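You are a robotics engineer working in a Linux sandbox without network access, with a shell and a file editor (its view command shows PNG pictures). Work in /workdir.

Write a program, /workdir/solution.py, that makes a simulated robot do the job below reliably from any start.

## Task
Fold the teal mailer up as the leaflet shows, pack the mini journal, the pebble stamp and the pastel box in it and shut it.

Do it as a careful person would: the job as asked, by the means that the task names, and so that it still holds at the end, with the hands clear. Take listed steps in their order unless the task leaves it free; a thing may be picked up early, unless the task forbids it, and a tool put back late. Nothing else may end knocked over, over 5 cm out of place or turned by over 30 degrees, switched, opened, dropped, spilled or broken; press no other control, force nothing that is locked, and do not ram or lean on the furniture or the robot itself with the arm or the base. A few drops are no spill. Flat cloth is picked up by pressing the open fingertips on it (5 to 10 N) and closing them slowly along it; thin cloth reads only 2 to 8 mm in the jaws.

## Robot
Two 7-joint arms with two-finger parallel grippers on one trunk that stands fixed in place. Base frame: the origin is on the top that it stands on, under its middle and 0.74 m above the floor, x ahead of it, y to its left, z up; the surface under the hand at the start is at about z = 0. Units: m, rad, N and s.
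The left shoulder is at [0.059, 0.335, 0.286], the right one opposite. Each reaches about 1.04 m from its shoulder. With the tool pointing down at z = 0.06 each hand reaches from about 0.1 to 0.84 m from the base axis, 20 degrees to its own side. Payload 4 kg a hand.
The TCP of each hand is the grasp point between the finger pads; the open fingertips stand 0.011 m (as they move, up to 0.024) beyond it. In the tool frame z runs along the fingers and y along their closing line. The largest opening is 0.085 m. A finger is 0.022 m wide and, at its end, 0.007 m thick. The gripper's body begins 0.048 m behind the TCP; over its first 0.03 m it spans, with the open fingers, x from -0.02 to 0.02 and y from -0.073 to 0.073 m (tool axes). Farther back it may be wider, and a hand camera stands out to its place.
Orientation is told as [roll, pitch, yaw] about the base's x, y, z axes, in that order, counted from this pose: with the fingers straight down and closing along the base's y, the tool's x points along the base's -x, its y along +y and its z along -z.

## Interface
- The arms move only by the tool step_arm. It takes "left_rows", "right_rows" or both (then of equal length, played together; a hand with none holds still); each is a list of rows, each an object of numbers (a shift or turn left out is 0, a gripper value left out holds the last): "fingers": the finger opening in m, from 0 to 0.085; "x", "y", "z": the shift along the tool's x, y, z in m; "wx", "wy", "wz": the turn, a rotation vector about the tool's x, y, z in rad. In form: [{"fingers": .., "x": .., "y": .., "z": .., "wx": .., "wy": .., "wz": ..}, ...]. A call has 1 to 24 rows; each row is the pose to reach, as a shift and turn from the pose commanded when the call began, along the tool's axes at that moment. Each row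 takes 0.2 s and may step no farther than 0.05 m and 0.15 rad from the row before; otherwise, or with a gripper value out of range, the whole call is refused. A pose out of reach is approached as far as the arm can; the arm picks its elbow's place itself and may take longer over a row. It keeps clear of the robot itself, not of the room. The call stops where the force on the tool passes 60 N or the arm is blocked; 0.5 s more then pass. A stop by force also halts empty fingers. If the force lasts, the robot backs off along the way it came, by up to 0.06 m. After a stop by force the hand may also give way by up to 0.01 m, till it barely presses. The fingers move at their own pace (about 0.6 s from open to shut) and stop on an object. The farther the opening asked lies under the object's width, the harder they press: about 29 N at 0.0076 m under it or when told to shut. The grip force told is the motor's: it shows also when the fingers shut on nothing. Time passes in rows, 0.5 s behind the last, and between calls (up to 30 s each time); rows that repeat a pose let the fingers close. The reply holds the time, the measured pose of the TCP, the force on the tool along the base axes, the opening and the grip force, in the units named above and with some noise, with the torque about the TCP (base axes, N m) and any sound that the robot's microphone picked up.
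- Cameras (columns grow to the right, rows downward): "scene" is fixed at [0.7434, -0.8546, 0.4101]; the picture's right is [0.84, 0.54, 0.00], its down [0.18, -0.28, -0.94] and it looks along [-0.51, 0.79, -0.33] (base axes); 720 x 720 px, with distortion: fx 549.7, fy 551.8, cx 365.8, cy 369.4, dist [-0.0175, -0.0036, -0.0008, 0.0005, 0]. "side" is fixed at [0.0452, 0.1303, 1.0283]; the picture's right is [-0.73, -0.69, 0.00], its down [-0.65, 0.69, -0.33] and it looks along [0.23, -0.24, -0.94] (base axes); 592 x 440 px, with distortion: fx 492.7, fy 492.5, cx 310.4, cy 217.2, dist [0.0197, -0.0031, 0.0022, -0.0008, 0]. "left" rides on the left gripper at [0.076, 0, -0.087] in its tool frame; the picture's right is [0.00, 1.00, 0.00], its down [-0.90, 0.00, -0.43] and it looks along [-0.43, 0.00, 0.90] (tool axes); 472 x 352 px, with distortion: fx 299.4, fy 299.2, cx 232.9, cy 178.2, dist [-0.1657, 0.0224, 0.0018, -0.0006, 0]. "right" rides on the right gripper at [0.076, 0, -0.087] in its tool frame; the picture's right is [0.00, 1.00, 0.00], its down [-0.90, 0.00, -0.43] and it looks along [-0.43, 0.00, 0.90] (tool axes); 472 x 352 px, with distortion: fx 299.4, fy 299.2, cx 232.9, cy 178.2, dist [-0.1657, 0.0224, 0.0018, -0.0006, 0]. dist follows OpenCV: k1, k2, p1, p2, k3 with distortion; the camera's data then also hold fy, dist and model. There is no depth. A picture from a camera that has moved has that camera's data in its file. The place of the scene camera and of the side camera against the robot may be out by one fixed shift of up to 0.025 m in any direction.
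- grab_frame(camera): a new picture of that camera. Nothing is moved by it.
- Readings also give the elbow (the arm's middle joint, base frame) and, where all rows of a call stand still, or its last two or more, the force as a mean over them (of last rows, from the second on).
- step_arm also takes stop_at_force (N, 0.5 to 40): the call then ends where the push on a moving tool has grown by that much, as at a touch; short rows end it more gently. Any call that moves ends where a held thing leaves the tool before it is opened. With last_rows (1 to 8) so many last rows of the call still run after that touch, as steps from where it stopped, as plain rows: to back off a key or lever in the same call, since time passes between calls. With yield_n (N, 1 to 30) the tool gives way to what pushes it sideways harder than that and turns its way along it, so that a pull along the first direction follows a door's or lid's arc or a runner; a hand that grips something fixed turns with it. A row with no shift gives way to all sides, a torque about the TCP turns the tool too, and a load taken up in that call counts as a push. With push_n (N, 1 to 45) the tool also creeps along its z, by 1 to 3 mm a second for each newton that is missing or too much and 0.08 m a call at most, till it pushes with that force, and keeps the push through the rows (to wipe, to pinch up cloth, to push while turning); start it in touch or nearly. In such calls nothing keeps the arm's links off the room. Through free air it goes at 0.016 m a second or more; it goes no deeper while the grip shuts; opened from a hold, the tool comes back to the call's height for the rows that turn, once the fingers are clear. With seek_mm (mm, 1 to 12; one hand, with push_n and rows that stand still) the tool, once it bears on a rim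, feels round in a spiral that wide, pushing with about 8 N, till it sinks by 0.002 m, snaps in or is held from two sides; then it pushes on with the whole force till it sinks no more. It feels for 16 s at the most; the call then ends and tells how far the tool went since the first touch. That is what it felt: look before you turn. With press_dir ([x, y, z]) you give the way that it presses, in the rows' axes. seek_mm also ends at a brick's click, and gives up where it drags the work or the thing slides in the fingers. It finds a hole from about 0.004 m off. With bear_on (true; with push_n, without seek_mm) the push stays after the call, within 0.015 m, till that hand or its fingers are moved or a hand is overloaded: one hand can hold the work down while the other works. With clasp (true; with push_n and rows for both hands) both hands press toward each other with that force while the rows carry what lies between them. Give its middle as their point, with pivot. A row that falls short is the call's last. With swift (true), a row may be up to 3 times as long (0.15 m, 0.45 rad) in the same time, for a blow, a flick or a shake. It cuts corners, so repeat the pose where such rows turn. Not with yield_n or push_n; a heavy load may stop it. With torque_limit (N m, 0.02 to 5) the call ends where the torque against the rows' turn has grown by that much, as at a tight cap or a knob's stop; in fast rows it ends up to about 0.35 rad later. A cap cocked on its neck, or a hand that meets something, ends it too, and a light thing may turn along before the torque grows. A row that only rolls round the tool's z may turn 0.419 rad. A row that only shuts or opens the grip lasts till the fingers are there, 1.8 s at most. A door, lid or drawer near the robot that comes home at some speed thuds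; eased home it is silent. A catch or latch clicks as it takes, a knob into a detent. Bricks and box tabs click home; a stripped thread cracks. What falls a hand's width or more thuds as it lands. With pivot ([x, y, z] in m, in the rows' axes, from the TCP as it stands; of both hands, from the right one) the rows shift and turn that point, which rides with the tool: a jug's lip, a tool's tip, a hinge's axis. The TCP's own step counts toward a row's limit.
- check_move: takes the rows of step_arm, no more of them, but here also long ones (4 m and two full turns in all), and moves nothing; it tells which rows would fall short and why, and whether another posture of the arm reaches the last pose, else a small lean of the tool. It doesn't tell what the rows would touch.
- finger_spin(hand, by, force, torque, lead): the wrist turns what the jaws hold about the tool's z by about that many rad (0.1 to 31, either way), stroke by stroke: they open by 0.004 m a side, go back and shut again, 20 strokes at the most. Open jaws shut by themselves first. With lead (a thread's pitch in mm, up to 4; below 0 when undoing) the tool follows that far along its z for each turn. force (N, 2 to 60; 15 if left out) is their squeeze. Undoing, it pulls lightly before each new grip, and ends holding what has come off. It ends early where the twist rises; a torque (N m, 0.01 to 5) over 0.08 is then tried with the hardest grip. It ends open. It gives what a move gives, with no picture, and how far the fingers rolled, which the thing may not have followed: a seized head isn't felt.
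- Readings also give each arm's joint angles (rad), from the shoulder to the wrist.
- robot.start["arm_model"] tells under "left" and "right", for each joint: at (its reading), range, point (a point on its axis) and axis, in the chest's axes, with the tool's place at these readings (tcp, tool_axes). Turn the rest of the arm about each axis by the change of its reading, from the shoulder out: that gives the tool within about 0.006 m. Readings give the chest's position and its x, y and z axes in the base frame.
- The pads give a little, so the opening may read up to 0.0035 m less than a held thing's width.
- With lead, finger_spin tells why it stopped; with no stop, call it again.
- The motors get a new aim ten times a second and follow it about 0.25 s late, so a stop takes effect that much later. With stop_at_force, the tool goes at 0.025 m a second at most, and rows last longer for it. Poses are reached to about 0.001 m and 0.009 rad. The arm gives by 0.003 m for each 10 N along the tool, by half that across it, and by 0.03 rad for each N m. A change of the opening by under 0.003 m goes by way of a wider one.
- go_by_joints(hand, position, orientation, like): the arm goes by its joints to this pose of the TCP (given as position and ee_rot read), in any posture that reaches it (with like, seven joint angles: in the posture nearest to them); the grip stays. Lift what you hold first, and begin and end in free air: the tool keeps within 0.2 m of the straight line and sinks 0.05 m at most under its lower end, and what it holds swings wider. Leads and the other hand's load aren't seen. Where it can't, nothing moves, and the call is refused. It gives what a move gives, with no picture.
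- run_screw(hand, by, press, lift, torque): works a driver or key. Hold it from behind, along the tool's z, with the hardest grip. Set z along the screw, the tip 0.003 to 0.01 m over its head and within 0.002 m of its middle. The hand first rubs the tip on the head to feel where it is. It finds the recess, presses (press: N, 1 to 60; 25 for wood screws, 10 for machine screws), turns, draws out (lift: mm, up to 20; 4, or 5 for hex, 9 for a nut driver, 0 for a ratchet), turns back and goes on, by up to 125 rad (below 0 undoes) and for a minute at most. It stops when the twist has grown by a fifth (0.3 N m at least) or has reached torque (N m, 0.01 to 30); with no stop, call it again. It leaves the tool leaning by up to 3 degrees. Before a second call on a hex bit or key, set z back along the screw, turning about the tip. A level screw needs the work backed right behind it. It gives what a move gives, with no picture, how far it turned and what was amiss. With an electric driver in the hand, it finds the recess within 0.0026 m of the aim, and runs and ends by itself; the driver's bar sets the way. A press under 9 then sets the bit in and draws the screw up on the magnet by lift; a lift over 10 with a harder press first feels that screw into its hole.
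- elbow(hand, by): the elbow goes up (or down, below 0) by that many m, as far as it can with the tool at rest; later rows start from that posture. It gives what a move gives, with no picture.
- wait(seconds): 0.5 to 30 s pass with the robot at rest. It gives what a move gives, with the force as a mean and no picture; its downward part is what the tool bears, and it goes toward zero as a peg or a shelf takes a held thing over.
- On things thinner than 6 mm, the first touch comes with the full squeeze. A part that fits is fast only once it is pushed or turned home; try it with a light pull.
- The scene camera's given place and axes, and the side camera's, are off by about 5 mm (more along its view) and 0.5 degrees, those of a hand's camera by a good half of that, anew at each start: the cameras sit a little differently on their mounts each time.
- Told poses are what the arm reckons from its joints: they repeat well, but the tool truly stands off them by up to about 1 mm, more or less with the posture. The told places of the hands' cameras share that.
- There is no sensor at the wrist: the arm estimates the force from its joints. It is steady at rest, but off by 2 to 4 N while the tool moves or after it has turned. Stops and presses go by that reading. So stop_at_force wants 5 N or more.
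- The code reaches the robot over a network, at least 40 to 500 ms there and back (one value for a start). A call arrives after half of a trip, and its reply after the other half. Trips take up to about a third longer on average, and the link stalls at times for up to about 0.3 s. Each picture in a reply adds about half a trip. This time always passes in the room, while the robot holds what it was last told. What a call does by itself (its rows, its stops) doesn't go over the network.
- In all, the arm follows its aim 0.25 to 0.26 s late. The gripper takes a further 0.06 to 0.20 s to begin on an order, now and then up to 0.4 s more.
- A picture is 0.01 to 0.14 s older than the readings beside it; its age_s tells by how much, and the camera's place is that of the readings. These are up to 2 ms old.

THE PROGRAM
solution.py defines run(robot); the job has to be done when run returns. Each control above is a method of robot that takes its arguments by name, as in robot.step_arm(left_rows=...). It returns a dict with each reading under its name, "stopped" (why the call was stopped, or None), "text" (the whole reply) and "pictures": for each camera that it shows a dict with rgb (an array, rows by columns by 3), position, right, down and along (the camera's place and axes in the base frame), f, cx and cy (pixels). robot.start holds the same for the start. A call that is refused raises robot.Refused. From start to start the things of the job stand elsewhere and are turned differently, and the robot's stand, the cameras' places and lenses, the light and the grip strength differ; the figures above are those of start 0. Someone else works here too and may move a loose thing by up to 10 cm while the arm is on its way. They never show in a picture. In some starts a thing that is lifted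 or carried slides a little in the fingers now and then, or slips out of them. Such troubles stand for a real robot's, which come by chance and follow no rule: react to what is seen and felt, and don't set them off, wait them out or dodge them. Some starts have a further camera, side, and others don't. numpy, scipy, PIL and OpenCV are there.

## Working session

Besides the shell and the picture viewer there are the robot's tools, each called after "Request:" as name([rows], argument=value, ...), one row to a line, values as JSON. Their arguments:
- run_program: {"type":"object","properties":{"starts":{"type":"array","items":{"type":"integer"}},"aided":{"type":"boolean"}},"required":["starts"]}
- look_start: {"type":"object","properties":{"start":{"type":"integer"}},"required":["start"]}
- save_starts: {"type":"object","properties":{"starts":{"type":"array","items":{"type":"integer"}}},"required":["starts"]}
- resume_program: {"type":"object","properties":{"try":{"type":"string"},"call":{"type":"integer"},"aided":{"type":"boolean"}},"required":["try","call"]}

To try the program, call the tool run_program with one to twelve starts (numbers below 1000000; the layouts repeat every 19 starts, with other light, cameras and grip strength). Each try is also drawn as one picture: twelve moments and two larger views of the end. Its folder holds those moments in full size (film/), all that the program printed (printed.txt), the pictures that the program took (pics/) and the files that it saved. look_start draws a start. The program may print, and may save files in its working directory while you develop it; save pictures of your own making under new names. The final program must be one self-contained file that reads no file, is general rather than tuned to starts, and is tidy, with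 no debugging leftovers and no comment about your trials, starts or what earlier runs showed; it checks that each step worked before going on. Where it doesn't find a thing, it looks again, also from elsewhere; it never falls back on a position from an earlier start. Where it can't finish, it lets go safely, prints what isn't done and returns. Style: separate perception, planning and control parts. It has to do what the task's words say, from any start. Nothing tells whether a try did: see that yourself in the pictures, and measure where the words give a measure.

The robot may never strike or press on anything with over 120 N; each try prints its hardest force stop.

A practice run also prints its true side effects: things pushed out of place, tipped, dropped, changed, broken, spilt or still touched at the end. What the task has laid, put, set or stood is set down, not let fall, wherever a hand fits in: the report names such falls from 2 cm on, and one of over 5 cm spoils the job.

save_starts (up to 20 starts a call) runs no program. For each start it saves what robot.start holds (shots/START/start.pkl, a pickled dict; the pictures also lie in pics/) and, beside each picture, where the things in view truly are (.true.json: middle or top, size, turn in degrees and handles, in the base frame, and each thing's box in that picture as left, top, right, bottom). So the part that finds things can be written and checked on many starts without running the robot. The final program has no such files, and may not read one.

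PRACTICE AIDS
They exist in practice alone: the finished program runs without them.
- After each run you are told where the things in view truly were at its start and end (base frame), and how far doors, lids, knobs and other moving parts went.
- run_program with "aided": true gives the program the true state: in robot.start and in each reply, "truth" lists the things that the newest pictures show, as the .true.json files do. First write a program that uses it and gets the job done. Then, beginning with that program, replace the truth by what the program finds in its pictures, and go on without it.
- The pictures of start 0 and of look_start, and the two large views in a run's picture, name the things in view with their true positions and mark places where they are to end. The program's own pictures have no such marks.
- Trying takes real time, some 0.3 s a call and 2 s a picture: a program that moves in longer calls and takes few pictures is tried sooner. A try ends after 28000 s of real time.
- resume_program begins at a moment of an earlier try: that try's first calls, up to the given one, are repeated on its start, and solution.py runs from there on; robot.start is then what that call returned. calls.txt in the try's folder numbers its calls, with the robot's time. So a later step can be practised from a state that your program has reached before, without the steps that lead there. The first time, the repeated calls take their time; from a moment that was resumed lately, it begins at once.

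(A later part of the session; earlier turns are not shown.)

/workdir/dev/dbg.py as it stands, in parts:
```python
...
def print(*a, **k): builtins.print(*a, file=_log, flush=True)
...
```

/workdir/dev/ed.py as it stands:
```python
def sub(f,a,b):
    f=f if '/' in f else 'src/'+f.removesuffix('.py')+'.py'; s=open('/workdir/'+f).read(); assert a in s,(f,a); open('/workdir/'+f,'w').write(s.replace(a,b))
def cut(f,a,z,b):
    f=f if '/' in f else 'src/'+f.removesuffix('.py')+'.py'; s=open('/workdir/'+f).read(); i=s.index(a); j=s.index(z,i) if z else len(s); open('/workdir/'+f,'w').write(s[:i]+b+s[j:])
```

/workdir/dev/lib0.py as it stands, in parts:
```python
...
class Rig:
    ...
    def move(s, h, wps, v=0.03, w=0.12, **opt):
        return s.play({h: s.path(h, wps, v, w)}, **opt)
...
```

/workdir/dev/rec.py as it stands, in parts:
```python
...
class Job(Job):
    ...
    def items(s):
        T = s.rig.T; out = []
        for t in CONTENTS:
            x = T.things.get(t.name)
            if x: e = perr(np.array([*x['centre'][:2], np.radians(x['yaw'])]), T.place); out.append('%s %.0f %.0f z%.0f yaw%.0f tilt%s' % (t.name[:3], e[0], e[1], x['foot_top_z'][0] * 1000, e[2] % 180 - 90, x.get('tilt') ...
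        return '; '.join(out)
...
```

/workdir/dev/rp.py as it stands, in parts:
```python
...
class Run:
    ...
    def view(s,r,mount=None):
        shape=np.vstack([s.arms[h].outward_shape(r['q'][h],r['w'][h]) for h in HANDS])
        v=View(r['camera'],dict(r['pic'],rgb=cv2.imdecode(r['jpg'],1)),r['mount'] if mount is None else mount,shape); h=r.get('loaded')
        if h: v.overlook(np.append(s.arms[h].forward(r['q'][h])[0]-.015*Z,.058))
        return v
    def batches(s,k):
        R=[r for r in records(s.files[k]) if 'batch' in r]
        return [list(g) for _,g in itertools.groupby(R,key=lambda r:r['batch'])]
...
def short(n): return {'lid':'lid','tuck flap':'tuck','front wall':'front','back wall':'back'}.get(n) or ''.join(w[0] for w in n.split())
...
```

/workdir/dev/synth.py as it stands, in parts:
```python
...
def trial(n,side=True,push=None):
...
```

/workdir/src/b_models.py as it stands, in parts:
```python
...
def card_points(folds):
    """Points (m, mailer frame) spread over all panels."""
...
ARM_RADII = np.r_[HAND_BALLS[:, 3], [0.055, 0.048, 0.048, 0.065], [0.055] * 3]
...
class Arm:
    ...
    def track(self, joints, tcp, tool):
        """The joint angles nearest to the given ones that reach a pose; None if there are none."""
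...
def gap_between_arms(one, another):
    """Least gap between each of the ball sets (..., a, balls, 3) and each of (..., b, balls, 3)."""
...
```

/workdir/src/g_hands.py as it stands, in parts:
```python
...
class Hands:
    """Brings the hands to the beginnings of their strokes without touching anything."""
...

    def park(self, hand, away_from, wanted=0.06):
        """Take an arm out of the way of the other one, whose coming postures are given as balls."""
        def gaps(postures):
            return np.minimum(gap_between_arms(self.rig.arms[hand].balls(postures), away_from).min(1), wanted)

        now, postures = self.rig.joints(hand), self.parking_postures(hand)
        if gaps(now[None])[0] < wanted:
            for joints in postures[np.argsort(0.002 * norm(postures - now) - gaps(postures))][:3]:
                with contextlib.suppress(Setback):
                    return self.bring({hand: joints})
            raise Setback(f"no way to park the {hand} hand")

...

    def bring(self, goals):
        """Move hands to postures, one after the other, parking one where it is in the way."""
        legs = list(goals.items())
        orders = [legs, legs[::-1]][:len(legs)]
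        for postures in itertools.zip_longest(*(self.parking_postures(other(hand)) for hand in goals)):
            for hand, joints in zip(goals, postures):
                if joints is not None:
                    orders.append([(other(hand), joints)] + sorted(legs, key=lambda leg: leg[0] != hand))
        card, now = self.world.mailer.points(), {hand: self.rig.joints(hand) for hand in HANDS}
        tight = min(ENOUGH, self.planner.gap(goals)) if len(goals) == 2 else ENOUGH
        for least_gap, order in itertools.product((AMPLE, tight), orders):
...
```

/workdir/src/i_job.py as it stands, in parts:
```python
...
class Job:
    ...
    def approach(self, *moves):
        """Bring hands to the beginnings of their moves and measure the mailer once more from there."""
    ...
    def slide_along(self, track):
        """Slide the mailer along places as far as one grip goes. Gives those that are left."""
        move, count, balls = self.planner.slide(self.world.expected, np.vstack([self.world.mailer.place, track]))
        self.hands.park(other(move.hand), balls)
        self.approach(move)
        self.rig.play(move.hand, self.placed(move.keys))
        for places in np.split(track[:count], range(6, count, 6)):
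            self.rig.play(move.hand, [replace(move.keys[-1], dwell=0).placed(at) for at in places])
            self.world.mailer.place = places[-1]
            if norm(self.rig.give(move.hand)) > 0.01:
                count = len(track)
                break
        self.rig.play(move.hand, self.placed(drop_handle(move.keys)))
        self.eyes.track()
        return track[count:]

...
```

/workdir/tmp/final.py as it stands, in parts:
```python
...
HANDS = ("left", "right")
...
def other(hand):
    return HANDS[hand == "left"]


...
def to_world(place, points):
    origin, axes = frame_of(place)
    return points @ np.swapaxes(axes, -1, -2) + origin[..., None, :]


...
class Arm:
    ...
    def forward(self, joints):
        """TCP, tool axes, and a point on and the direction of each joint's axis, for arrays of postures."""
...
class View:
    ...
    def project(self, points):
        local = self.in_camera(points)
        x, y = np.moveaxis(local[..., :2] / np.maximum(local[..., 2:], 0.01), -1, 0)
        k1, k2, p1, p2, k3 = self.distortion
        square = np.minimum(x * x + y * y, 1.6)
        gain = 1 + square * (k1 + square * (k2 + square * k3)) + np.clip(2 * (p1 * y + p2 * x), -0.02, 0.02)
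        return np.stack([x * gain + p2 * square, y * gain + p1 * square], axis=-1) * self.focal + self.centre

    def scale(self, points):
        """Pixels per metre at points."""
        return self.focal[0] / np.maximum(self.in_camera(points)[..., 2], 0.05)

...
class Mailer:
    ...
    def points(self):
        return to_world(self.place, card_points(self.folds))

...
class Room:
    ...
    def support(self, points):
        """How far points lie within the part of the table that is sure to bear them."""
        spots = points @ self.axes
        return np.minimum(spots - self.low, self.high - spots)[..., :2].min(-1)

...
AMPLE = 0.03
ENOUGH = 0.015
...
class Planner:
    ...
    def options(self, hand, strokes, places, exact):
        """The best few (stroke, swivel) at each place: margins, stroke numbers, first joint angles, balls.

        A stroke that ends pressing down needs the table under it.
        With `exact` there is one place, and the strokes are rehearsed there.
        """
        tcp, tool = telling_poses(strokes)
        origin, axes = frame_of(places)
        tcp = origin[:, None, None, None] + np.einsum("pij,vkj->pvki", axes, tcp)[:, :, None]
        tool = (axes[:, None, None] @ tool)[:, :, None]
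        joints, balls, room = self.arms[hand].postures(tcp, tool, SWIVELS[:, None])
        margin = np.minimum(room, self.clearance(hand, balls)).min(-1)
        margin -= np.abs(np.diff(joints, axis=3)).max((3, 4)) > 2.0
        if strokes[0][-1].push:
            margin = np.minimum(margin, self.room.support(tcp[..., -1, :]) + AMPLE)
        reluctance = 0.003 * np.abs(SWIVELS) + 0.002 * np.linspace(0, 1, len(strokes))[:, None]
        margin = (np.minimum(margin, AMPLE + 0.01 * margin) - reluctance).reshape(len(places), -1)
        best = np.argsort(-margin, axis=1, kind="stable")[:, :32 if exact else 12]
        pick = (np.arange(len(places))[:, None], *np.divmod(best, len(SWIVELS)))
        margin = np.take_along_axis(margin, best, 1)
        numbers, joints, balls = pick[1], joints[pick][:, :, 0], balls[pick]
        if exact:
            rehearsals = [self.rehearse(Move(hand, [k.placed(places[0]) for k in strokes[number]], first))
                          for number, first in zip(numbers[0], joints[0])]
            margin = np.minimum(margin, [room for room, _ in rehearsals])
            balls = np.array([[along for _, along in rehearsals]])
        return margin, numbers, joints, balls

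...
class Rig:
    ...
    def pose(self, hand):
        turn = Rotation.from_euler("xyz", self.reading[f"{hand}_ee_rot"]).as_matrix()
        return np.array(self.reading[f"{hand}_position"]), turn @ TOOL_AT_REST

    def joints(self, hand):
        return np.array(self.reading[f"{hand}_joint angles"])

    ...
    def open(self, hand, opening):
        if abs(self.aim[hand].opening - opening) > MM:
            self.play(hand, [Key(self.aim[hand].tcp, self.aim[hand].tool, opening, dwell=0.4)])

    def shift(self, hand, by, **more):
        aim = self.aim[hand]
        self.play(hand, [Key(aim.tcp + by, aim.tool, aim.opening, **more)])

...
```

View /workdir/runs/048_start1831/film.png

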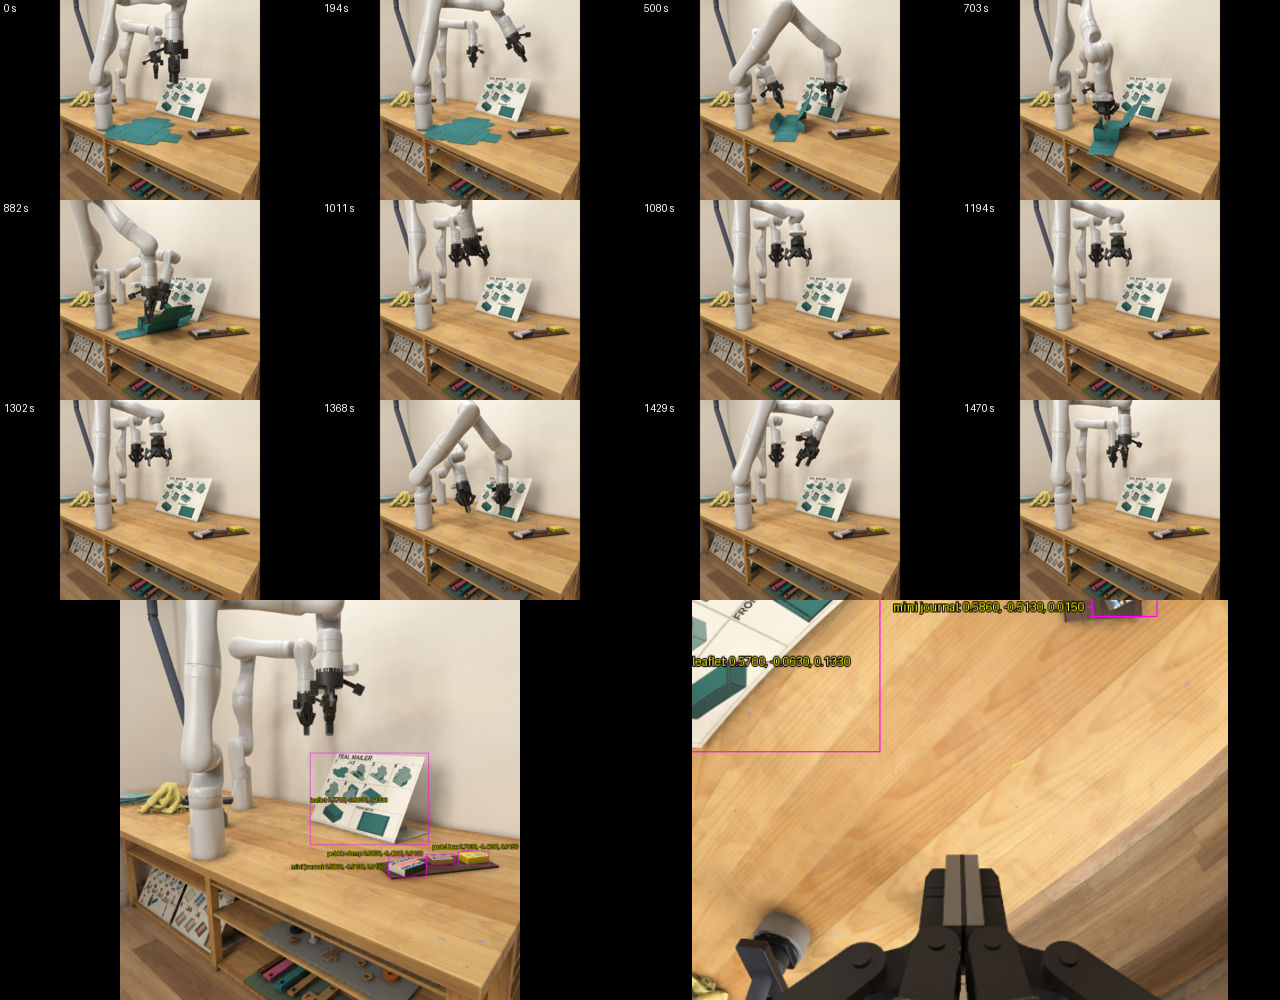

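```bash
cd /workdir; sed -n 382,412p runs/048_start1831/calls.txt | cut -c1-260; cat > tmp/t2.py <<'E'
exec(open('/workdir/dev/rp.py').read())
np.set_printoptions(suppress=True,precision=3,linewidth=200)
R=Run('048_start1831'); rows=[]
for k in (12,13):
    for b in R.batches(k)[:2 if k==12 else 1]:
        r=b[0]; print(k,r['tag'],r['call'],r['belief'][0],{h:(R.arms[h].forward(r['q'][h])[0],round(r['w'][h],3)) for h in HANDS},{short(n):round(v) for n,v in r['belief'][1].items()})
        rows.append(np.hstack([cv2.resize(cv2.imdecode(x['jpg'],1)[...,::-1][slice(200,620) if x['camera']=='scene' else slice(None)],(560,400)) for x in b][:3]))
cv2.imwrite('tmp/m.png',np.vstack(rows))
E
timeout 60 python3 tmp/t2.py; ls runs/048_start1831/film
```

```text
382 849.7 s go_by_joints
383 854.9 s go_by_joints
384 860.1 s go_by_joints
385 861.4 s go_by_joints
386 861.8 s grab_frame
387 862.1 s grab_frame
388 862.5 s grab_frame
389 863.1 s grab_frame
390 867.4 s step_arm
391 871.7 s step_arm
392 876.1 s step_arm
393 878.7 s step_arm
394 881.5 s step_arm
395 881.8 s grab_frame
396 882.2 s grab_frame
397 882.6 s grab_frame
398 883.0 s grab_frame
399 886.0 s step_arm
400 887.3 s go_by_joints
401 890.7 s go_by_joints
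402 894.0 s go_by_joints
403 896.5 s step_arm
404 897.9 s go_by_joints
405 899.4 s go_by_joints
406 902.6 s go_by_joints
407 906.9 s go_by_joints
408 910.0 s go_by_joints
409 913.0 s go_by_joints
410 916.0 s go_by_joints
411 919.1 s go_by_joints
412 920.8 s go_by_joints
12 raise the left outer wall 386 [ 0.318 -0.464 -3.332] {'left': (array([ 0.257, -0.407,  0.108]), 0.0), 'right': (array([ 0.321, -0.56 ,  0.114]), 0.062)} {'front': 88, 'back': 89, 'lid': -30, 'tuck': 12, 'rfe': 88, 'rbe': 88, 'row': 0, 'rwt': 0, 'riw': 0, 'rlw': 0, 'lfe': 88, 'lbe': 88, 'low': 0, 'lwt': 0, 'liw': 53, 'llw': 3}
12 raise the left outer wall 395 [ 0.36  -0.376 -4.244] {'left': (array([ 0.369, -0.294,  0.107]), 0.082), 'right': (array([ 0.321, -0.56 ,  0.114]), 0.062)} {'front': 89, 'back': 90, 'lid': -31, 'tuck': 11, 'rfe': 88, 'rbe': 88, 'row': 0, 'rwt': 0, 'riw': 0, 'rlw': 0, 'lfe': 88, 'lbe': 84, 'low': 0, 'lwt': 0, 'liw': 45, 'llw': 2}
13 raise the left outer wall 413 [ 0.363 -0.375 -4.239] {'left': (array([ 0.31 , -0.392,  0.119]), 0.0), 'right': (array([ 0.519, -0.291,  0.1  ]), 0.0)} {'front': 90, 'back': 99, 'lid': -40, 'tuck': 20, 'rfe': 88, 'rbe': 88, 'row': 0, 'rwt': 0, 'riw': 0, 'rlw': -2, 'lfe': 88, 'lbe': 88, 'low': 0, 'lwt': 0, 'liw': 49, 'llw': -1}
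00_0s.png
01_194s.png
02_500s.png
03_703s.png
04_882s.png
05_1011s.png
06_1080s.png
07_1194s.png
08_1302s.png
09_1368s.png
10_1429s.png
11_1470s.png
```

View /workdir/tmp/m.png

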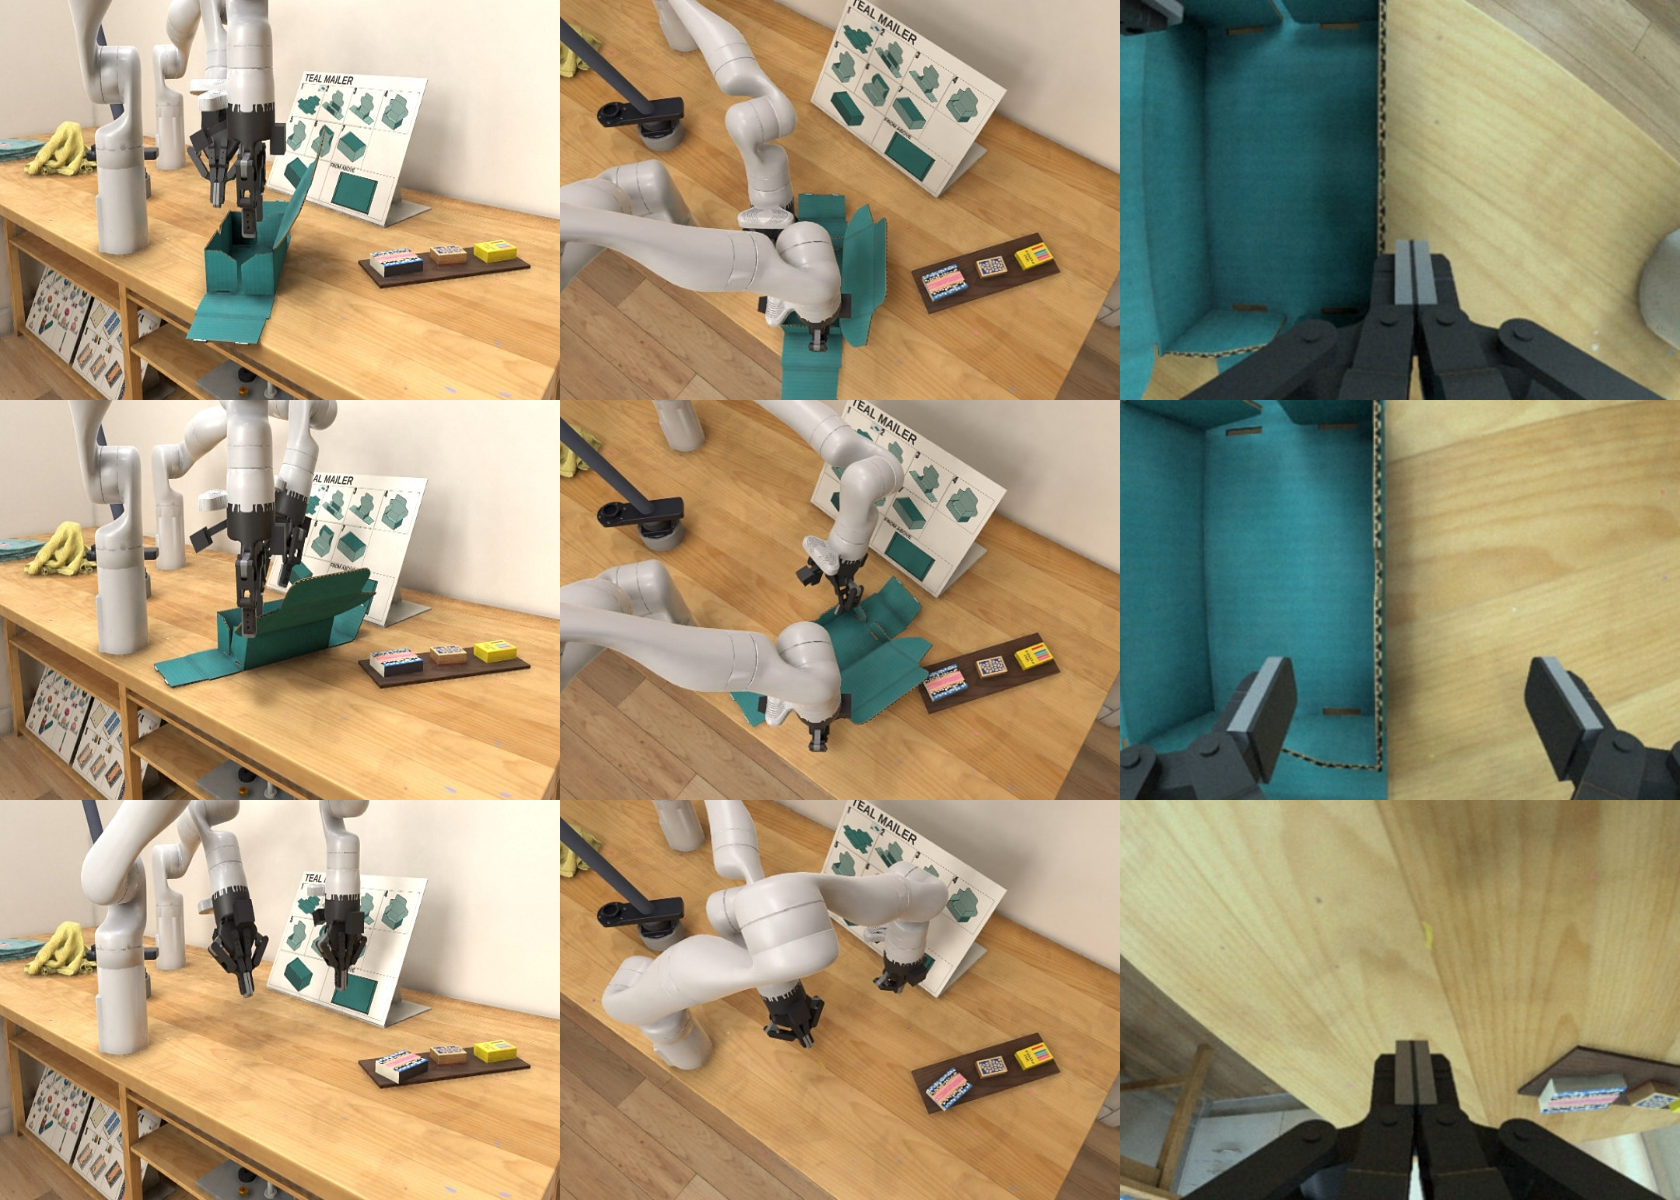

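```bash
cd /workdir; cat > tmp/e.py <<'E'
exec(open('/workdir/dev/ed.py').read())
cut('g_hands','''    def park(self''','''        now, postures = self.rig.joints(hand)''','''    def park(self, hand, away_from, wanted=0.06, track=()):
        """Take an arm out of the way of the other one, whose coming postures are given as balls.

        It also makes way for the mailer, if that is to slide along a track.
        """
        def gaps(postures):
            balls, card = self.rig.arms[hand].balls(postures), card_points(self.world.mailer.folds)
            to_card = [(cKDTree(to_world(place, card)).query(balls)[0] - ARM_RADII).min(-1) for place in track]
            return np.min([gap_between_arms(balls, away_from).min(1), *to_card], axis=0).clip(max=wanted)

''')
sub('i_job','''        self.hands.park(other(move.hand), balls)
        self.approach(move)''','''        self.hands.park(other(move.hand), balls, track=track[:count])
        self.approach(move)''')
E
python3 tmp/e.py; grep -n -B2 -A6 'ARM_RADII =' src/b_models.py | cut -c1-140; for s in 1958; do python3 dev/lg2.py runs/048_start$s | sed 's/<[^>]*>//g; s/REFUSED[^;]*; nothing moved/RF/g' | cut -c1-260; done
```

```text
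101-    (-0.005, 0, -0.105, 0.047), (0, 0, -0.17, 0.044), (0, 0, -0.24, 0.048)])
102-FINGER_BALLS = [(0.003, 0.012, 0.019), (0.008, -0.01, 0.021), (0.015, -0.035, 0.025)]
103:ARM_RADII = np.r_[HAND_BALLS[:, 3], [0.055, 0.048, 0.048, 0.065], [0.055] * 3]
104-STAND = [((0, 0, 0), (0, 0, 0.05), 0.048), ((-0.07, 0, 0.085), (0.04, 0, 0.085), 0.04),
105-         ((0, 0, 0.08), (-0.2, 0, 0.9), 0.03)]
106-BASE_RADIUS = 0.05
107-
108-
109-def fingertip_lead(opening):
== runs/048_start1958
calibrate False 6 False  f:journal 0.87 [0.406 0.224 2.958] f:pastel 0.82 [0.349 0.03 6.074] f:stamp 0.86 [0.379 0.123 5.917] f:board 0.61 [0.38 0.131 5.995] calibrate True 12 False  f:journal 0.89 [0.405 0.227 6.1 ] f:pastel 0.85 [0.35 0.031 6.074] f:stamp 0.
#prise front wall c83 m25r lever31 BOX 144 -128 -6.6 H38/18 B43 . w0 stopped in row 8 (left hand): FORCE 60 N H35/17 Attempt 1 failed: stopped in row 8 (left hand): FORCE 60 N 
#prise front wall c114 BOX 138 -131 -4.8 L L VF1 m25r lever31 H29/14 B34 BOX 132 -132 -2.9 VT50 
#prise tuck flap c159 m8l lever14 SLIDE from [0.132 -0.132 -0.051] BOX 239 373 -78.1 SLID to [0.239 0.373 -1.363] t457 m28l lever3 H27/27 B27 VT55 
#raise back wall c209 m29l H32/27 BOX 240 379 -77.7 VT46 
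#crease back wall c233 m28l H34/27 P31/14 -3 VT85 
#crease front wall c262 m16r H19/11  P27/16 -0  VT92 
#fold right front ear c290 m-4l SLIDE from [0.239 0.381 -1.321] BOX 242 380 -72.5 BOX 309 362 -44.3 SLID to [0.309 0.362 -0.773] t648 m29l H37/27 VT87 
#fold right back ear c333 m30l H35/26 BOX 310 368 -45.2 VT88 
#fold left front ear c357 m-0r SLIDE from [0.311 0.367 -0.77 ] BOX 215 -75 51.7 SLID to [0.215 -0.075 0.902] t801 m26r H38/15 L L VT95 
#fold left back ear c417 m28r H38/16 VT91 
#prise left inner wall c441 m24r H35/16 VT54 
#square back wall c464 m29l VT89 
#raise left outer wall c478 m29l H37/13 VT48 
#iron left wall top c505 m29l H36/14 P32/22 -0 VT56 
#roll left inner wall c529 m28r H40/17 heard: click, click P28/11 -12 VT89 
#prise right inner wall c562 m-19r SLIDE from [0.218 -0.076 0.899] BOX 173 127 -37.9 SLID to [0.173 0.127 -0.662] t1162 m16l H36/20 VT47 
#raise right outer wall c606 m26l H36/15 VT47 
#iron right wall top c630 m19r H41/15 P35/21 -1 VT51 
#roll right inner wall c660 m17l H36/13 heard: click, click P31/12 -11 VT89 
#square front wall c695 m31r VT90 
#fold right lid wing c712 m13l H37/16 VT89 
#fold left lid wing c736 m-1000N SLIDE from [0.174 0.13 -0.669] BOX 236 -82 34.2 SLID to [0.236 -0.082 0.597] t1446 m23r H36/16 VT87 
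#fold tuck flap c782 m29l VT55 
#pack mini journal c807 L f:journal 0.88 [0.404 0.227 6.1 ] f:journal 0.85 [0.403 0.224 2.958] .[0 0 2] w55 z28 L f:journal 0.89 [0.226 -0.062 2.173] m31l L f:journal 0.88 [0.208 -0.041 2.173]  
#pack pastel box c873 L f:pastel 0.68 [0.35 0.031 6.048] f:pastel 0.86 [0.348 0.03 6.074] . w40 z32 TOUCH L f:pastel 0.93 [0.247 -0.099 2.173] m31l L f:pastel 0.80 [0.268 -0.127 2.199]  
#pack pebble stamp c934 L f:stamp 0.87 [0.379 0.123 5.943] f:stamp 0.83 [0.378 0.123 5.943] . w36 z38 TOUCH L f:stamp 0.82 [0.229 -0.096 2.173]  
#clear mini journal c976 L f:journal 0.89 [0.209 -0.038 2.147] over3.4 L f:journal 0.88 [0.209 -0.038 2.147]  
#clear pastel box c996 L f:pastel 0.86 [0.268 -0.128 2.173] over-0.5 L f:pastel 0.86 [0.268 -0.128 2.173]  
#shut lid c1016 m22l H36/12 VT89 The mailer is folded, packed and shut. 
#end c1046
```

```bash
cd /workdir; cat > tmp/t2.py <<'E'
exec(open('/workdir/dev/rp.py').read())
ims=[]
for d in sorted(glob.glob('/workdir/runs/048*')):
    if '1831' in d: continue
    R=Run(d); b=[b for b in R.batches(len(R.files)-3) if len(b)==1 and b[0]['camera'] in HANDS][-1]
    a=cv2.imdecode(b[0]['jpg'],1)[...,::-1][80:350,90:390].copy(); cv2.putText(a,d[-4:],(5,20),0,.6,(0,0,255),2)
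    r=[r for b in R.batches(len(R.files)-1) for r in b][-1]; v=R.view(r); c=np.append(r['belief'][0][:2],.06); u=v.project(c[None])[0]; w=int(v.scale(c[None])[0]*.4)
    e=cv2.resize(cv2.getRectSubPix(cv2.imdecode(r['jpg'],1)[...,::-1].copy(),(w,w),tuple(map(float,u))),(270,270)); ims.append(np.hstack([a,e]))
cv2.imwrite('tmp/m.png',np.vstack([np.hstack(ims[i:i+3]) for i in (0,3,6)]))
E
timeout 60 python3 tmp/t2.py
```

```text
(no output)
```

View /workdir/tmp/m.png

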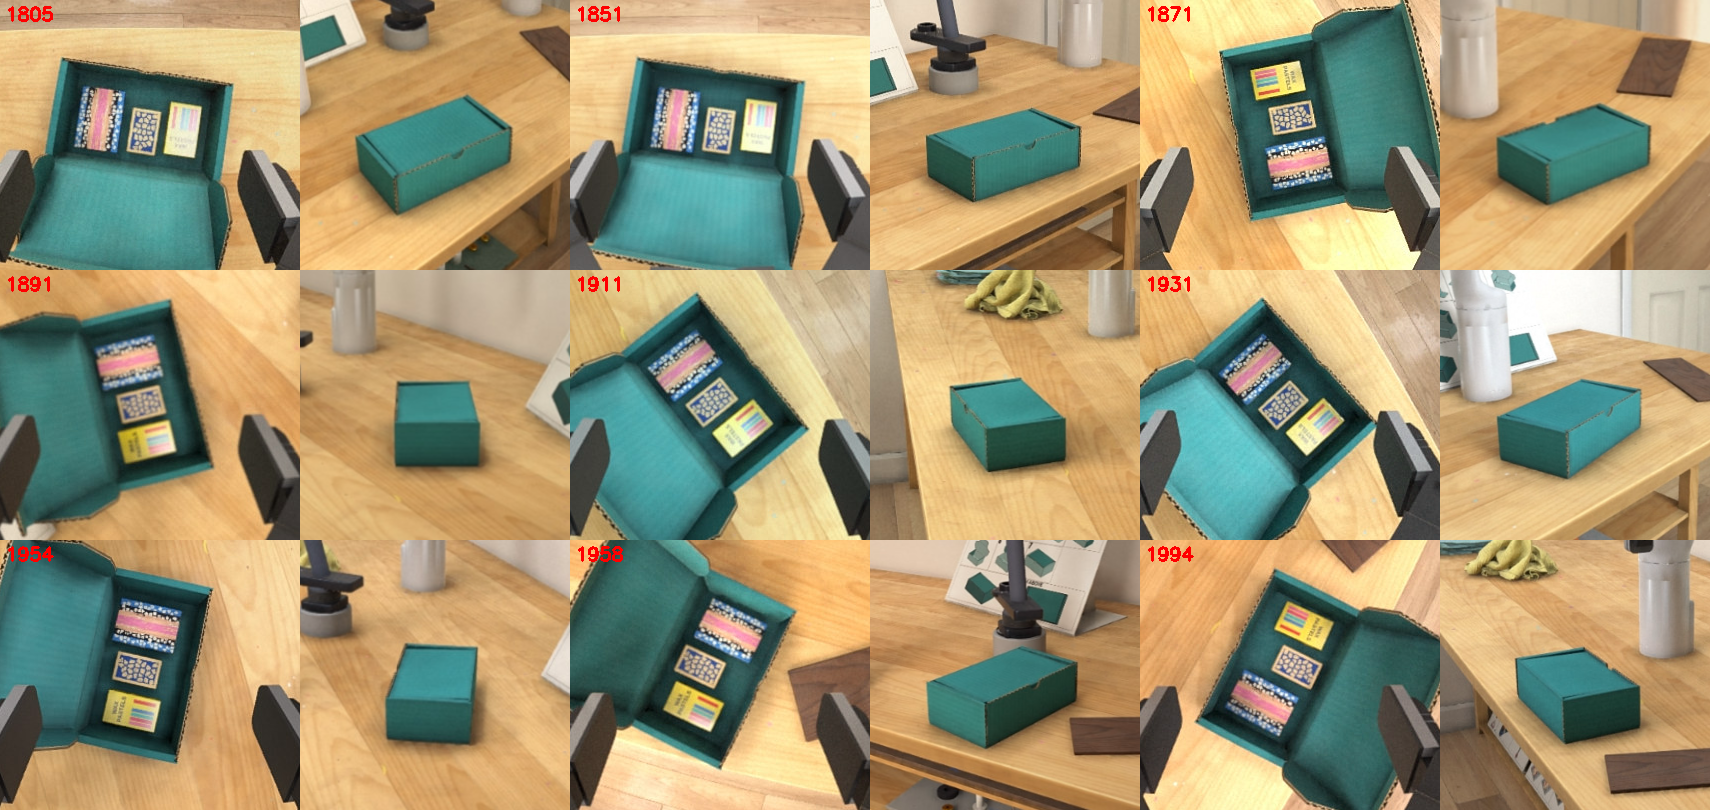

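```bash
cd /workdir; for s in 1954 1891; do python3 dev/lg2.py runs/048_start$s | sed 's/<[^>]*>//g' | grep -a 'roll\|iron\|shut' | cut -c1-200; done; for d in runs/048*; do python3 dev/lg2.py $d | sed 's/<[^>]*>//g' | grep -a -o -E '^#[a-z ]+ c[0-9]+ .*H[12][0-9]/[0-9]+' | sed -E "s/ c[0-9]+ .*(m-?[0-9]+[lr]).*H/ \1 H/; s/^/${d##*start}/"; done; cat src/c_4room.py | sed -n 20,99p; cat > tmp/t2.py <<'E'
exec(open('/workdir/dev/rp.py').read())
R=Run('048_start1958'); rows=[]
for b in R.batches(6)[:3]:
    rows.append(np.hstack([cv2.resize(cv2.imdecode(x['jpg'],1)[...,::-1],(440,340)) for x in b][:4]))
cv2.imwrite('tmp/m.png',np.vstack(rows))
E
timeout 60 python3 tmp/t2.py
```

```text
#iron left wall top c426 m29l H36/11 P33/17 -4 VT52 
#roll left inner wall c454 m21l H35/11 heard: click, click P32/19 -4 VT88 
#iron right wall top c536 m29r BOX 328 -222 -162.9 H40/24 P32/11 -11 VT57 
#roll right inner wall c566 m19r H36/21 heard: click, click P29/9 -12 VT87 
#shut lid c905 m30l H34/12 VT86 The mailer is folded, packed and shut. 
#iron left wall top c402 m29l H36/12 P35/17 -5 VT56 
#roll left inner wall c427 m14l H35/12 heard: click, click P30/16 -7 VT89 
#iron right wall top c508 m30r H36/18 P34/13 -10 VT50 
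#roll right inner wall c536 m24r H37/21 heard: click, click P29/9 -12 VT88 
#shut lid c873 m30l H35/12 VT88 The mailer is folded, packed and shut. 
1805#prise left inner wall m24r H29/26
1805#shut lid m27r H24/14
1831#fold right back ear m29r H26/27
1931#prise tuck flap m28l H26/27
1931#clear pastel box m21l H24/15
1931#shut lid m16l H25/15
1958#prise front wall m25r H29/14
1958#prise tuck flap m28l H27/27
1958#crease front wall m16r H19/11
class Room:
    """A map of the table. Where no view shows its wood, something stands; behind its far edge is a wall."""

    def __init__(self, views, mailer, board):
        self.board = board
        colours = np.array([view.colours_at(MAP_CELLS, np.nan) for view in views])
        seen = np.isfinite(colours[..., 0]).any(0)
        wood = np.any([sample(np.float32(view.wood), view.project(MAP_CELLS)) > 0.9 for view in views], axis=0)
        blank = cKDTree(mailer.points()).query(MAP_CELLS, distance_upper_bound=0.04)[0] < 0.04
        near = norm(MAP_CELLS - mailer.middle()) < 0.85

        board_corners = [] if board is None else to_world(board, BOARD.corners())
        standing = np.vstack([mailer.points(), np.zeros(3), *board_corners])
        self.axes, self.front = self.front_edge(colours, near, mailer)
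        spots, cells = standing @ self.axes, MAP_CELLS @ self.axes
        self.low, self.high = spots.min(0) - 0.04, spots.max(0) + 0.04
        beside = (cells[..., 1] > self.low[1] + 0.05) & (cells[..., 1] < self.high[1] - 0.05)
        plain_wood = ndimage.binary_opening(wood & beside & near, np.ones((7, 7)))
        self.wall = min(np.append(cells[plain_wood, 0], self.low[0]))
        self.low[0], self.high[0] = self.wall + 0.05, min(self.front - 0.025, self.high[0] + 0.06)

        bare = wood | blank | (cells[..., 0] > self.front - 0.05) | self.over_board(MAP_CELLS, 0.03)
        taken = ndimage.binary_opening(seen & ~bare, iterations=3) & (cells[..., 0] > self.wall + 0.02)
        taken = ndimage.binary_dilation(taken & beside, iterations=30, mask=taken)
        taken = ndimage.binary_dilation(taken, iterations=8, mask=ndimage.binary_opening(~bare))
        self.heights = self.leaning_heights(taken)
        solid = np.arange(60) * CELL < self.heights[..., None]
        solid[0, 0, 0] = True
        outside, inside = ndimage.distance_transform_edt(~solid), ndimage.distance_transform_edt(solid)
        self.distances = np.float32(outside - inside) * CELL

    @staticmethod
    def front_edge(colours, near, mailer):
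        """The table's axes, and how far along the first one its edge in front of the mailer lies."""
        yellow = np.where(colours[..., 0] > colours[..., 1], colours[..., 1] - colours[..., 2], np.nan)
        slopes = np.clip(np.gradient(np.where(yellow > 12, yellow, np.nan), axis=(1, 2)), -12, 12)
        slope = np.nansum(slopes, axis=1) / np.sqrt(np.isfinite(slopes).sum(1) + 0.5)
        edges = []
        for turn in np.radians(np.arange(-45, 46)):
            axes = frame_of(mailer.place + [0, 0, turn])[1]
            first = (to_world(mailer.place, panel_corners("floor")) @ axes[:, 0]).max()
            drops, at = np.histogram(MAP_CELLS[near] @ axes[:, 0], 25, (first, first + 25 * CELL),
                                     weights=-axes[:2, 0] @ slope[:, near])
            drops = drops[1:] + drops[:-1]
            edges.append((drops.max(), axes, at[drops.argmax() + 1]))
        return max(edges, key=lambda edge: edge[0])[1:]

    def leaning_heights(self, taken):
        """Heights over the taken cells: the leaflet faces the table's front and leans back."""
        depth = np.zeros(taken.shape)
        for cells, bearing in itertools.product(range(1, 14), (-25, 0, 25)):
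            ahead = ndimage.shift(taken, -cells * (self.axes @ heading(bearing))[:2], order=0)
            depth[ahead] = cells * CELL
        return taken * np.minimum(LEAFLET_HEIGHT, 0.02 + LEAFLET_SLOPE * depth)

    def over_board(self, points, margin=0.0):
        return self.board is not None and within(self.board, points, BOARD, margin)

    def level_at(self, place):
        return BOARD.height * MM * self.over_board(place * [1, 1, 0])

    def support(self, points):
        """How far points lie within the part of the table that is sure to bear them."""
        spots = points @ self.axes
        return np.minimum(spots - self.low, self.high - spots)[..., :2].min(-1)

    def to_edge(self, places):
        return self.front - places[:, :2] @ self.axes[:2, 0]

    def clearance(self, points):
        cell = np.clip(np.rint((points - MAP_CORNER) / CELL), 0, np.array(self.distances.shape) - 1).astype(int)
        to_wall = points @ (self.axes[:, 0] - WALL_ALLOWANCE * Z) - self.wall
        gaps = np.minimum(self.distances[cell[..., 0], cell[..., 1], cell[..., 2]], to_wall)
        if self.board is not None:
            origin, axes = frame_of(self.board)
            beyond = np.abs((points - origin) @ axes) - BOARD.corners()[2] - BOARD_HEIGHT * Z
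            gaps = np.minimum(gaps, norm(np.maximum(beyond, 0)) + np.minimum(beyond.max(-1), 0))
        return gaps
```

View /workdir/tmp/m.png

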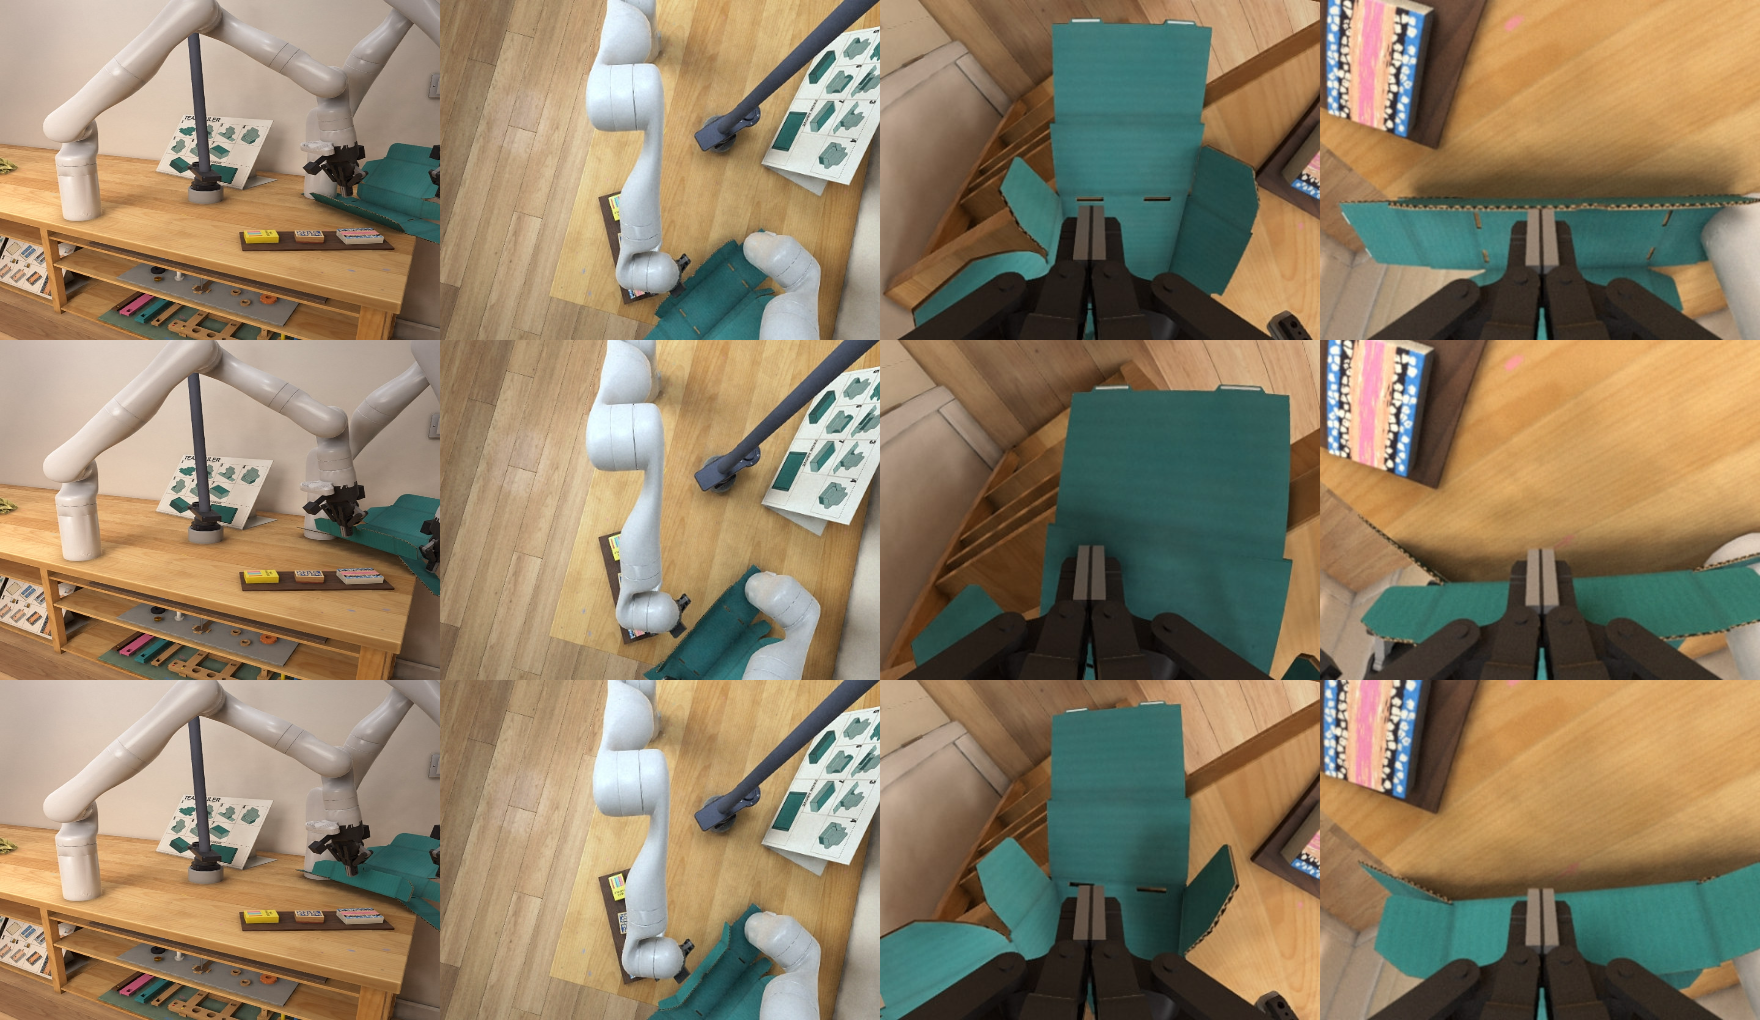

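```bash
cd /workdir; cat > tmp/e.py <<'E'
exec(open('/workdir/dev/ed.py').read())
sub('e_planner','self.room.support(tcp[..., -1, :]) + AMPLE)','self.room.support(tcp[..., -1, :]) + ENOUGH)')
sub('g_hands','''    def bring(self, goals):
        """Move hands to postures, one after the other, parking one where it is in the way."""
''','''    def clear_jaws(self, hand):
        """Draw open fingers back from any card between them, so that they can shut on nothing."""
        for _ in range(3):
            (tcp, tool), jaws = self.rig.pose(hand), [0.025, self.rig.aim[hand].opening / 2, 0.03]
            if np.all(np.abs((self.world.mailer.points() - tcp) @ tool) < jaws, axis=1).any():
                self.rig.shift(hand, -0.04 * tool[:, 2])

    def bring(self, goals):
        """Move hands to postures, one after the other, parking one where it is in the way."""
        for hand in HANDS:
            self.clear_jaws(hand)
''')
E
python3 tmp/e.py; cat > dev/mass2.py <<'E'
__name__='x'
exec(open('/workdir/dev/synth.py').read()); cv2.setNumThreads(1)
C=Hands.clear_jaws
def cj(s,h):
    a=s.rig.aim[h]; C(s,h)
    if s.rig.aim[h] is not a: sys.stdout.write('!JAWS!')
Hands.clear_jaws=cj
for n in map(int,sys.argv[1:]): trial(n)
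E
export OMP_NUM_THREADS=1 OPENBLAS_NUM_THREADS=1 QUICK=1 REAL=1; (timeout 400 python3 -u dev/mass2.py 1 7 2 5 13 15 18 9 11 0 > tmp/a1.txt 2>&1 &  timeout 400 python3 -u dev/mass2.py 4 6 3 14 17 16 10 12 8 > tmp/a2.txt 2>&1; wait); cat tmp/a1.txt tmp/a2.txt | sed 's/survey 0s \[0. 0. 0.\]//; s/The mailer is folded, packed and shut./OK/' | cut -c1-420
```

```text
1 (24 L31).(10 L4).[0.47 -75]...[0.10 64]..[0.39 50]..........[0.19 -65]...[0.23 67]..PPP.<OK> sim 1353s cpu 72s {}
7 (26 L16).(29 L5).[0.02 -104]...[0.06 31]......[0.22 24].........[0.03 4]..P[0.09 5]PP.<OK> sim 1348s cpu 67s {}
2 (29 L5).(-2 L16)[0.15 -45](28 L11).......[0.11 -117]..............PPP.<OK> sim 1247s cpu 46s {}
5 (27 L14).(-7 L1)[0.07 -6](21 L3)..................[0.04 -2]...PPP.<OK> sim 1172s cpu 41s {}
13 (27 L11).(11 L94)..[0.10 17]................[0.05 3]...PPP[0.04 -7].<OK> sim 1224s cpu 42s {}
15 (28 L10).[0.07 32](29 L3)...................[0.04 7]..PPP.<OK> sim 1158s cpu 44s {}
18 (28 L10).(-30 L0)[0.09 -58](23 L5)......[0.01 48]............[0.12 159]...PPP[0.03 -10].<OK> sim 1258s cpu 52s {}
4 (18 L43).(-58 L19)[0.11 -55](27 L16)....[0.18 -14]....[0.27 47]...........[0.03 28]..PPP.<OK> sim 1261s cpu 56s {}
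6 (29 L0).(-31 L10)[0.10 38](28 L10).....[0.11 67].............[0.03 0]...PPP.<OK> sim 1218s cpu 48s {'arms': (0, 'prise the right inner wall/row/615')}
3 (28 L10).[0.09 6](21 L3)...................[0.05 10]..PPP.<OK> sim 1162s cpu 41s {}
14 (28 L10).(15 L43).....................PPP.<OK> sim 1122s cpu 23s {}
17 (28 L10).(27 L11).....[0.06 -4]................PPP.<OK> sim 1102s cpu 27s {}
16 (27 L14).(29 L0)...[0.10 -70].......[0.22 24]...........PPP.<OK> sim 1256s cpu 46s {}
10 (29 L5).(-5 L16)[0.13 -39](28 L11)....[0.09 14].................PPP.<OK> sim 1212s cpu 47s {'leaf': (-18, 'fold the left lid wing/row/837')}
12 (28 L10).(27 L12)..[0.14 37]...................PPP.<OK> sim 1138s cpu 33s {}
8 (28 L10).(-21 L94)[0.06 -33](17 L3).....................PPP.<OK> sim 1084s cpu 37s {}
```

```bash
cd /workdir; grep -n -i 'leaf' dev/synth.py dev/off.py src/c_4room.py | cut -c1-420; sed -n 1,30p dev/synth.py | cut -c1-260
```

```text
dev/synth.py:11:        o,R=frame_of(r['leaf']); f=R[:,1]*np.sign(R[:,1]@r['ax'][:,0]); s.leaf=cKDTree([o+a*R[:,0]+(y0+(-.055-y0)*t)*f+.265*t*Z for a in np.linspace(-.21,.21,30) for t in np.linspace(0,1,25) for y0 in(.096,-.096)])
dev/synth.py:14:        B={h:s.arms[h].balls(s.q[h]) for h in HANDS}; o,R=frame_of(s.room['leaf'])
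dev/synth.py:19:            b=B[h]; note('leaf',(s.leaf.query(b)[0]-ARM_RADII).min())
dev/synth.py:57:        o,R=frame_of(s.room['leaf']); f=R[:,1]*np.sign(R[:,1]@ax[:,0]); poly(np.array([o+a*.21*R[:,0]+y*f+z*Z for a,y,z in((1,.095,0),(-1,.095,0),(-1,-.06,.265),(1,-.06,.265))]),(225,220,210))
dev/off.py:25:        s.leaf=np.array([*T['leaflet']['centre'][:2],np.radians(T['leaflet']['yaw'])]) if 'leaflet' in T else np.r_[to_world(LAY[n],np.array([[-.48,0,0]]))[0,:2],LAY[n][2]+np.pi/2]
dev/off.py:28:        return np.min([box(s.board,[.05,.15,.025]),box(s.leaf,[.21,.09,.1]),box(s.leaf,[.21,.03,.265]),((b-s.o)@s.R)[...,0]+.62],0).astype(np.float32)
dev/off.py:60:    if 'leaflet' in T: b=within(tplace(T['leaflet']),MAP_CELLS,Thing('',420,193,1,())); im[b^ndimage.binary_erosion(b)]=[255,255,0]
src/c_4room.py:8:LEAFLET_HEIGHT = 0.29
src/c_4room.py:9:LEAFLET_SLOPE = 2.2
src/c_4room.py:68:        """Heights over the taken cells: the leaflet faces the table's front and leans back."""
src/c_4room.py:73:        return taken * np.minimum(LEAFLET_HEIGHT, 0.02 + LEAFLET_SLOPE * depth)
"""whole job with a kinematic robot and drawn pictures"""
exec(open('/workdir/dev/off.py').read())
import os; QUICK=os.environ.get('QUICK'); FIND=find_thing
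ROOMS=pickle.load(open('/workdir/dev/rooms.pkl','rb')); RAYS={}
class Synth(FakeRobot):
    def __init__(s,n,side=True,push=None):
        FakeRobot.__init__(s,n); r=s.room=ROOMS[n]; s.place=r['place'].copy(); s.folds={}; s.things={t:[r['things'][t.name].copy(),.006] for t in CONTENTS}
        if push is not None: s.place+=push
        s.cams=s.start['pictures']; s.held={}; s.sliding=False; s.watch=Synth.see; s.worst={}; s.tag=''
        if not side: del s.cams['side']
        o,R=frame_of(r['leaf']); f=R[:,1]*np.sign(R[:,1]@r['ax'][:,0]); s.leaf=cKDTree([o+a*R[:,0]+(y0+(-.055-y0)*t)*f+.265*t*Z for a in np.linspace(-.21,.21,30) for t in np.linspace(0,1,25) for y0 in(.096,-.096)])
        s.end=max((to_world(r['board'],BOARD.corners())@r['ax'])[:,1])+.1
    def see(s,kind):
        B={h:s.arms[h].balls(s.q[h]) for h in HANDS}; o,R=frame_of(s.room['leaf'])
        def note(k,v):
            if v<s.worst.get(k,(9,))[0]: s.worst[k]=(v,'%s/%s/%.0f'%(s.tag,kind,s.t))
        note('arms',gap_between_arms(B['left'][None],B['right'][None])[0,0])
        for h in HANDS:
            b=B[h]; note('leaf',(s.leaf.query(b)[0]-ARM_RADII).min())
            note('wall',(b@s.room['ax'][:,0]-s.room['front']+.8-ARM_RADII).min()); note('stand',min((distance_to_rod(b,*r)-ARM_RADII).min() for r in STAND))
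            if kind=='swing': note('card',(cKDTree(to_world(s.place,card_points(s.folds))).query(b)[0]-ARM_RADII).min())
            p,T=s.cmd[h]; hp=np.array([*(p+.02*T[:,2])[:2],np.arctan2(T[1,1],T[0,1])]); z=(p+.02*T[:,2])[2]
            def rel(pl): return (pl-hp)@frame_of(hp)[1]
            def absol(r): return hp+frame_of(hp)[1]@r
            if h in s.held:
                t,r,dz=s.held[h]
                if t=='box':
                    if s.g[h]>.004: del s.held[h]; s.place=s.place+np.random.normal(0,[.002,.002,.012])
                    else: s.place=absol(r); s.carry_along()
                elif s.g[h]>t.width*MM:
```

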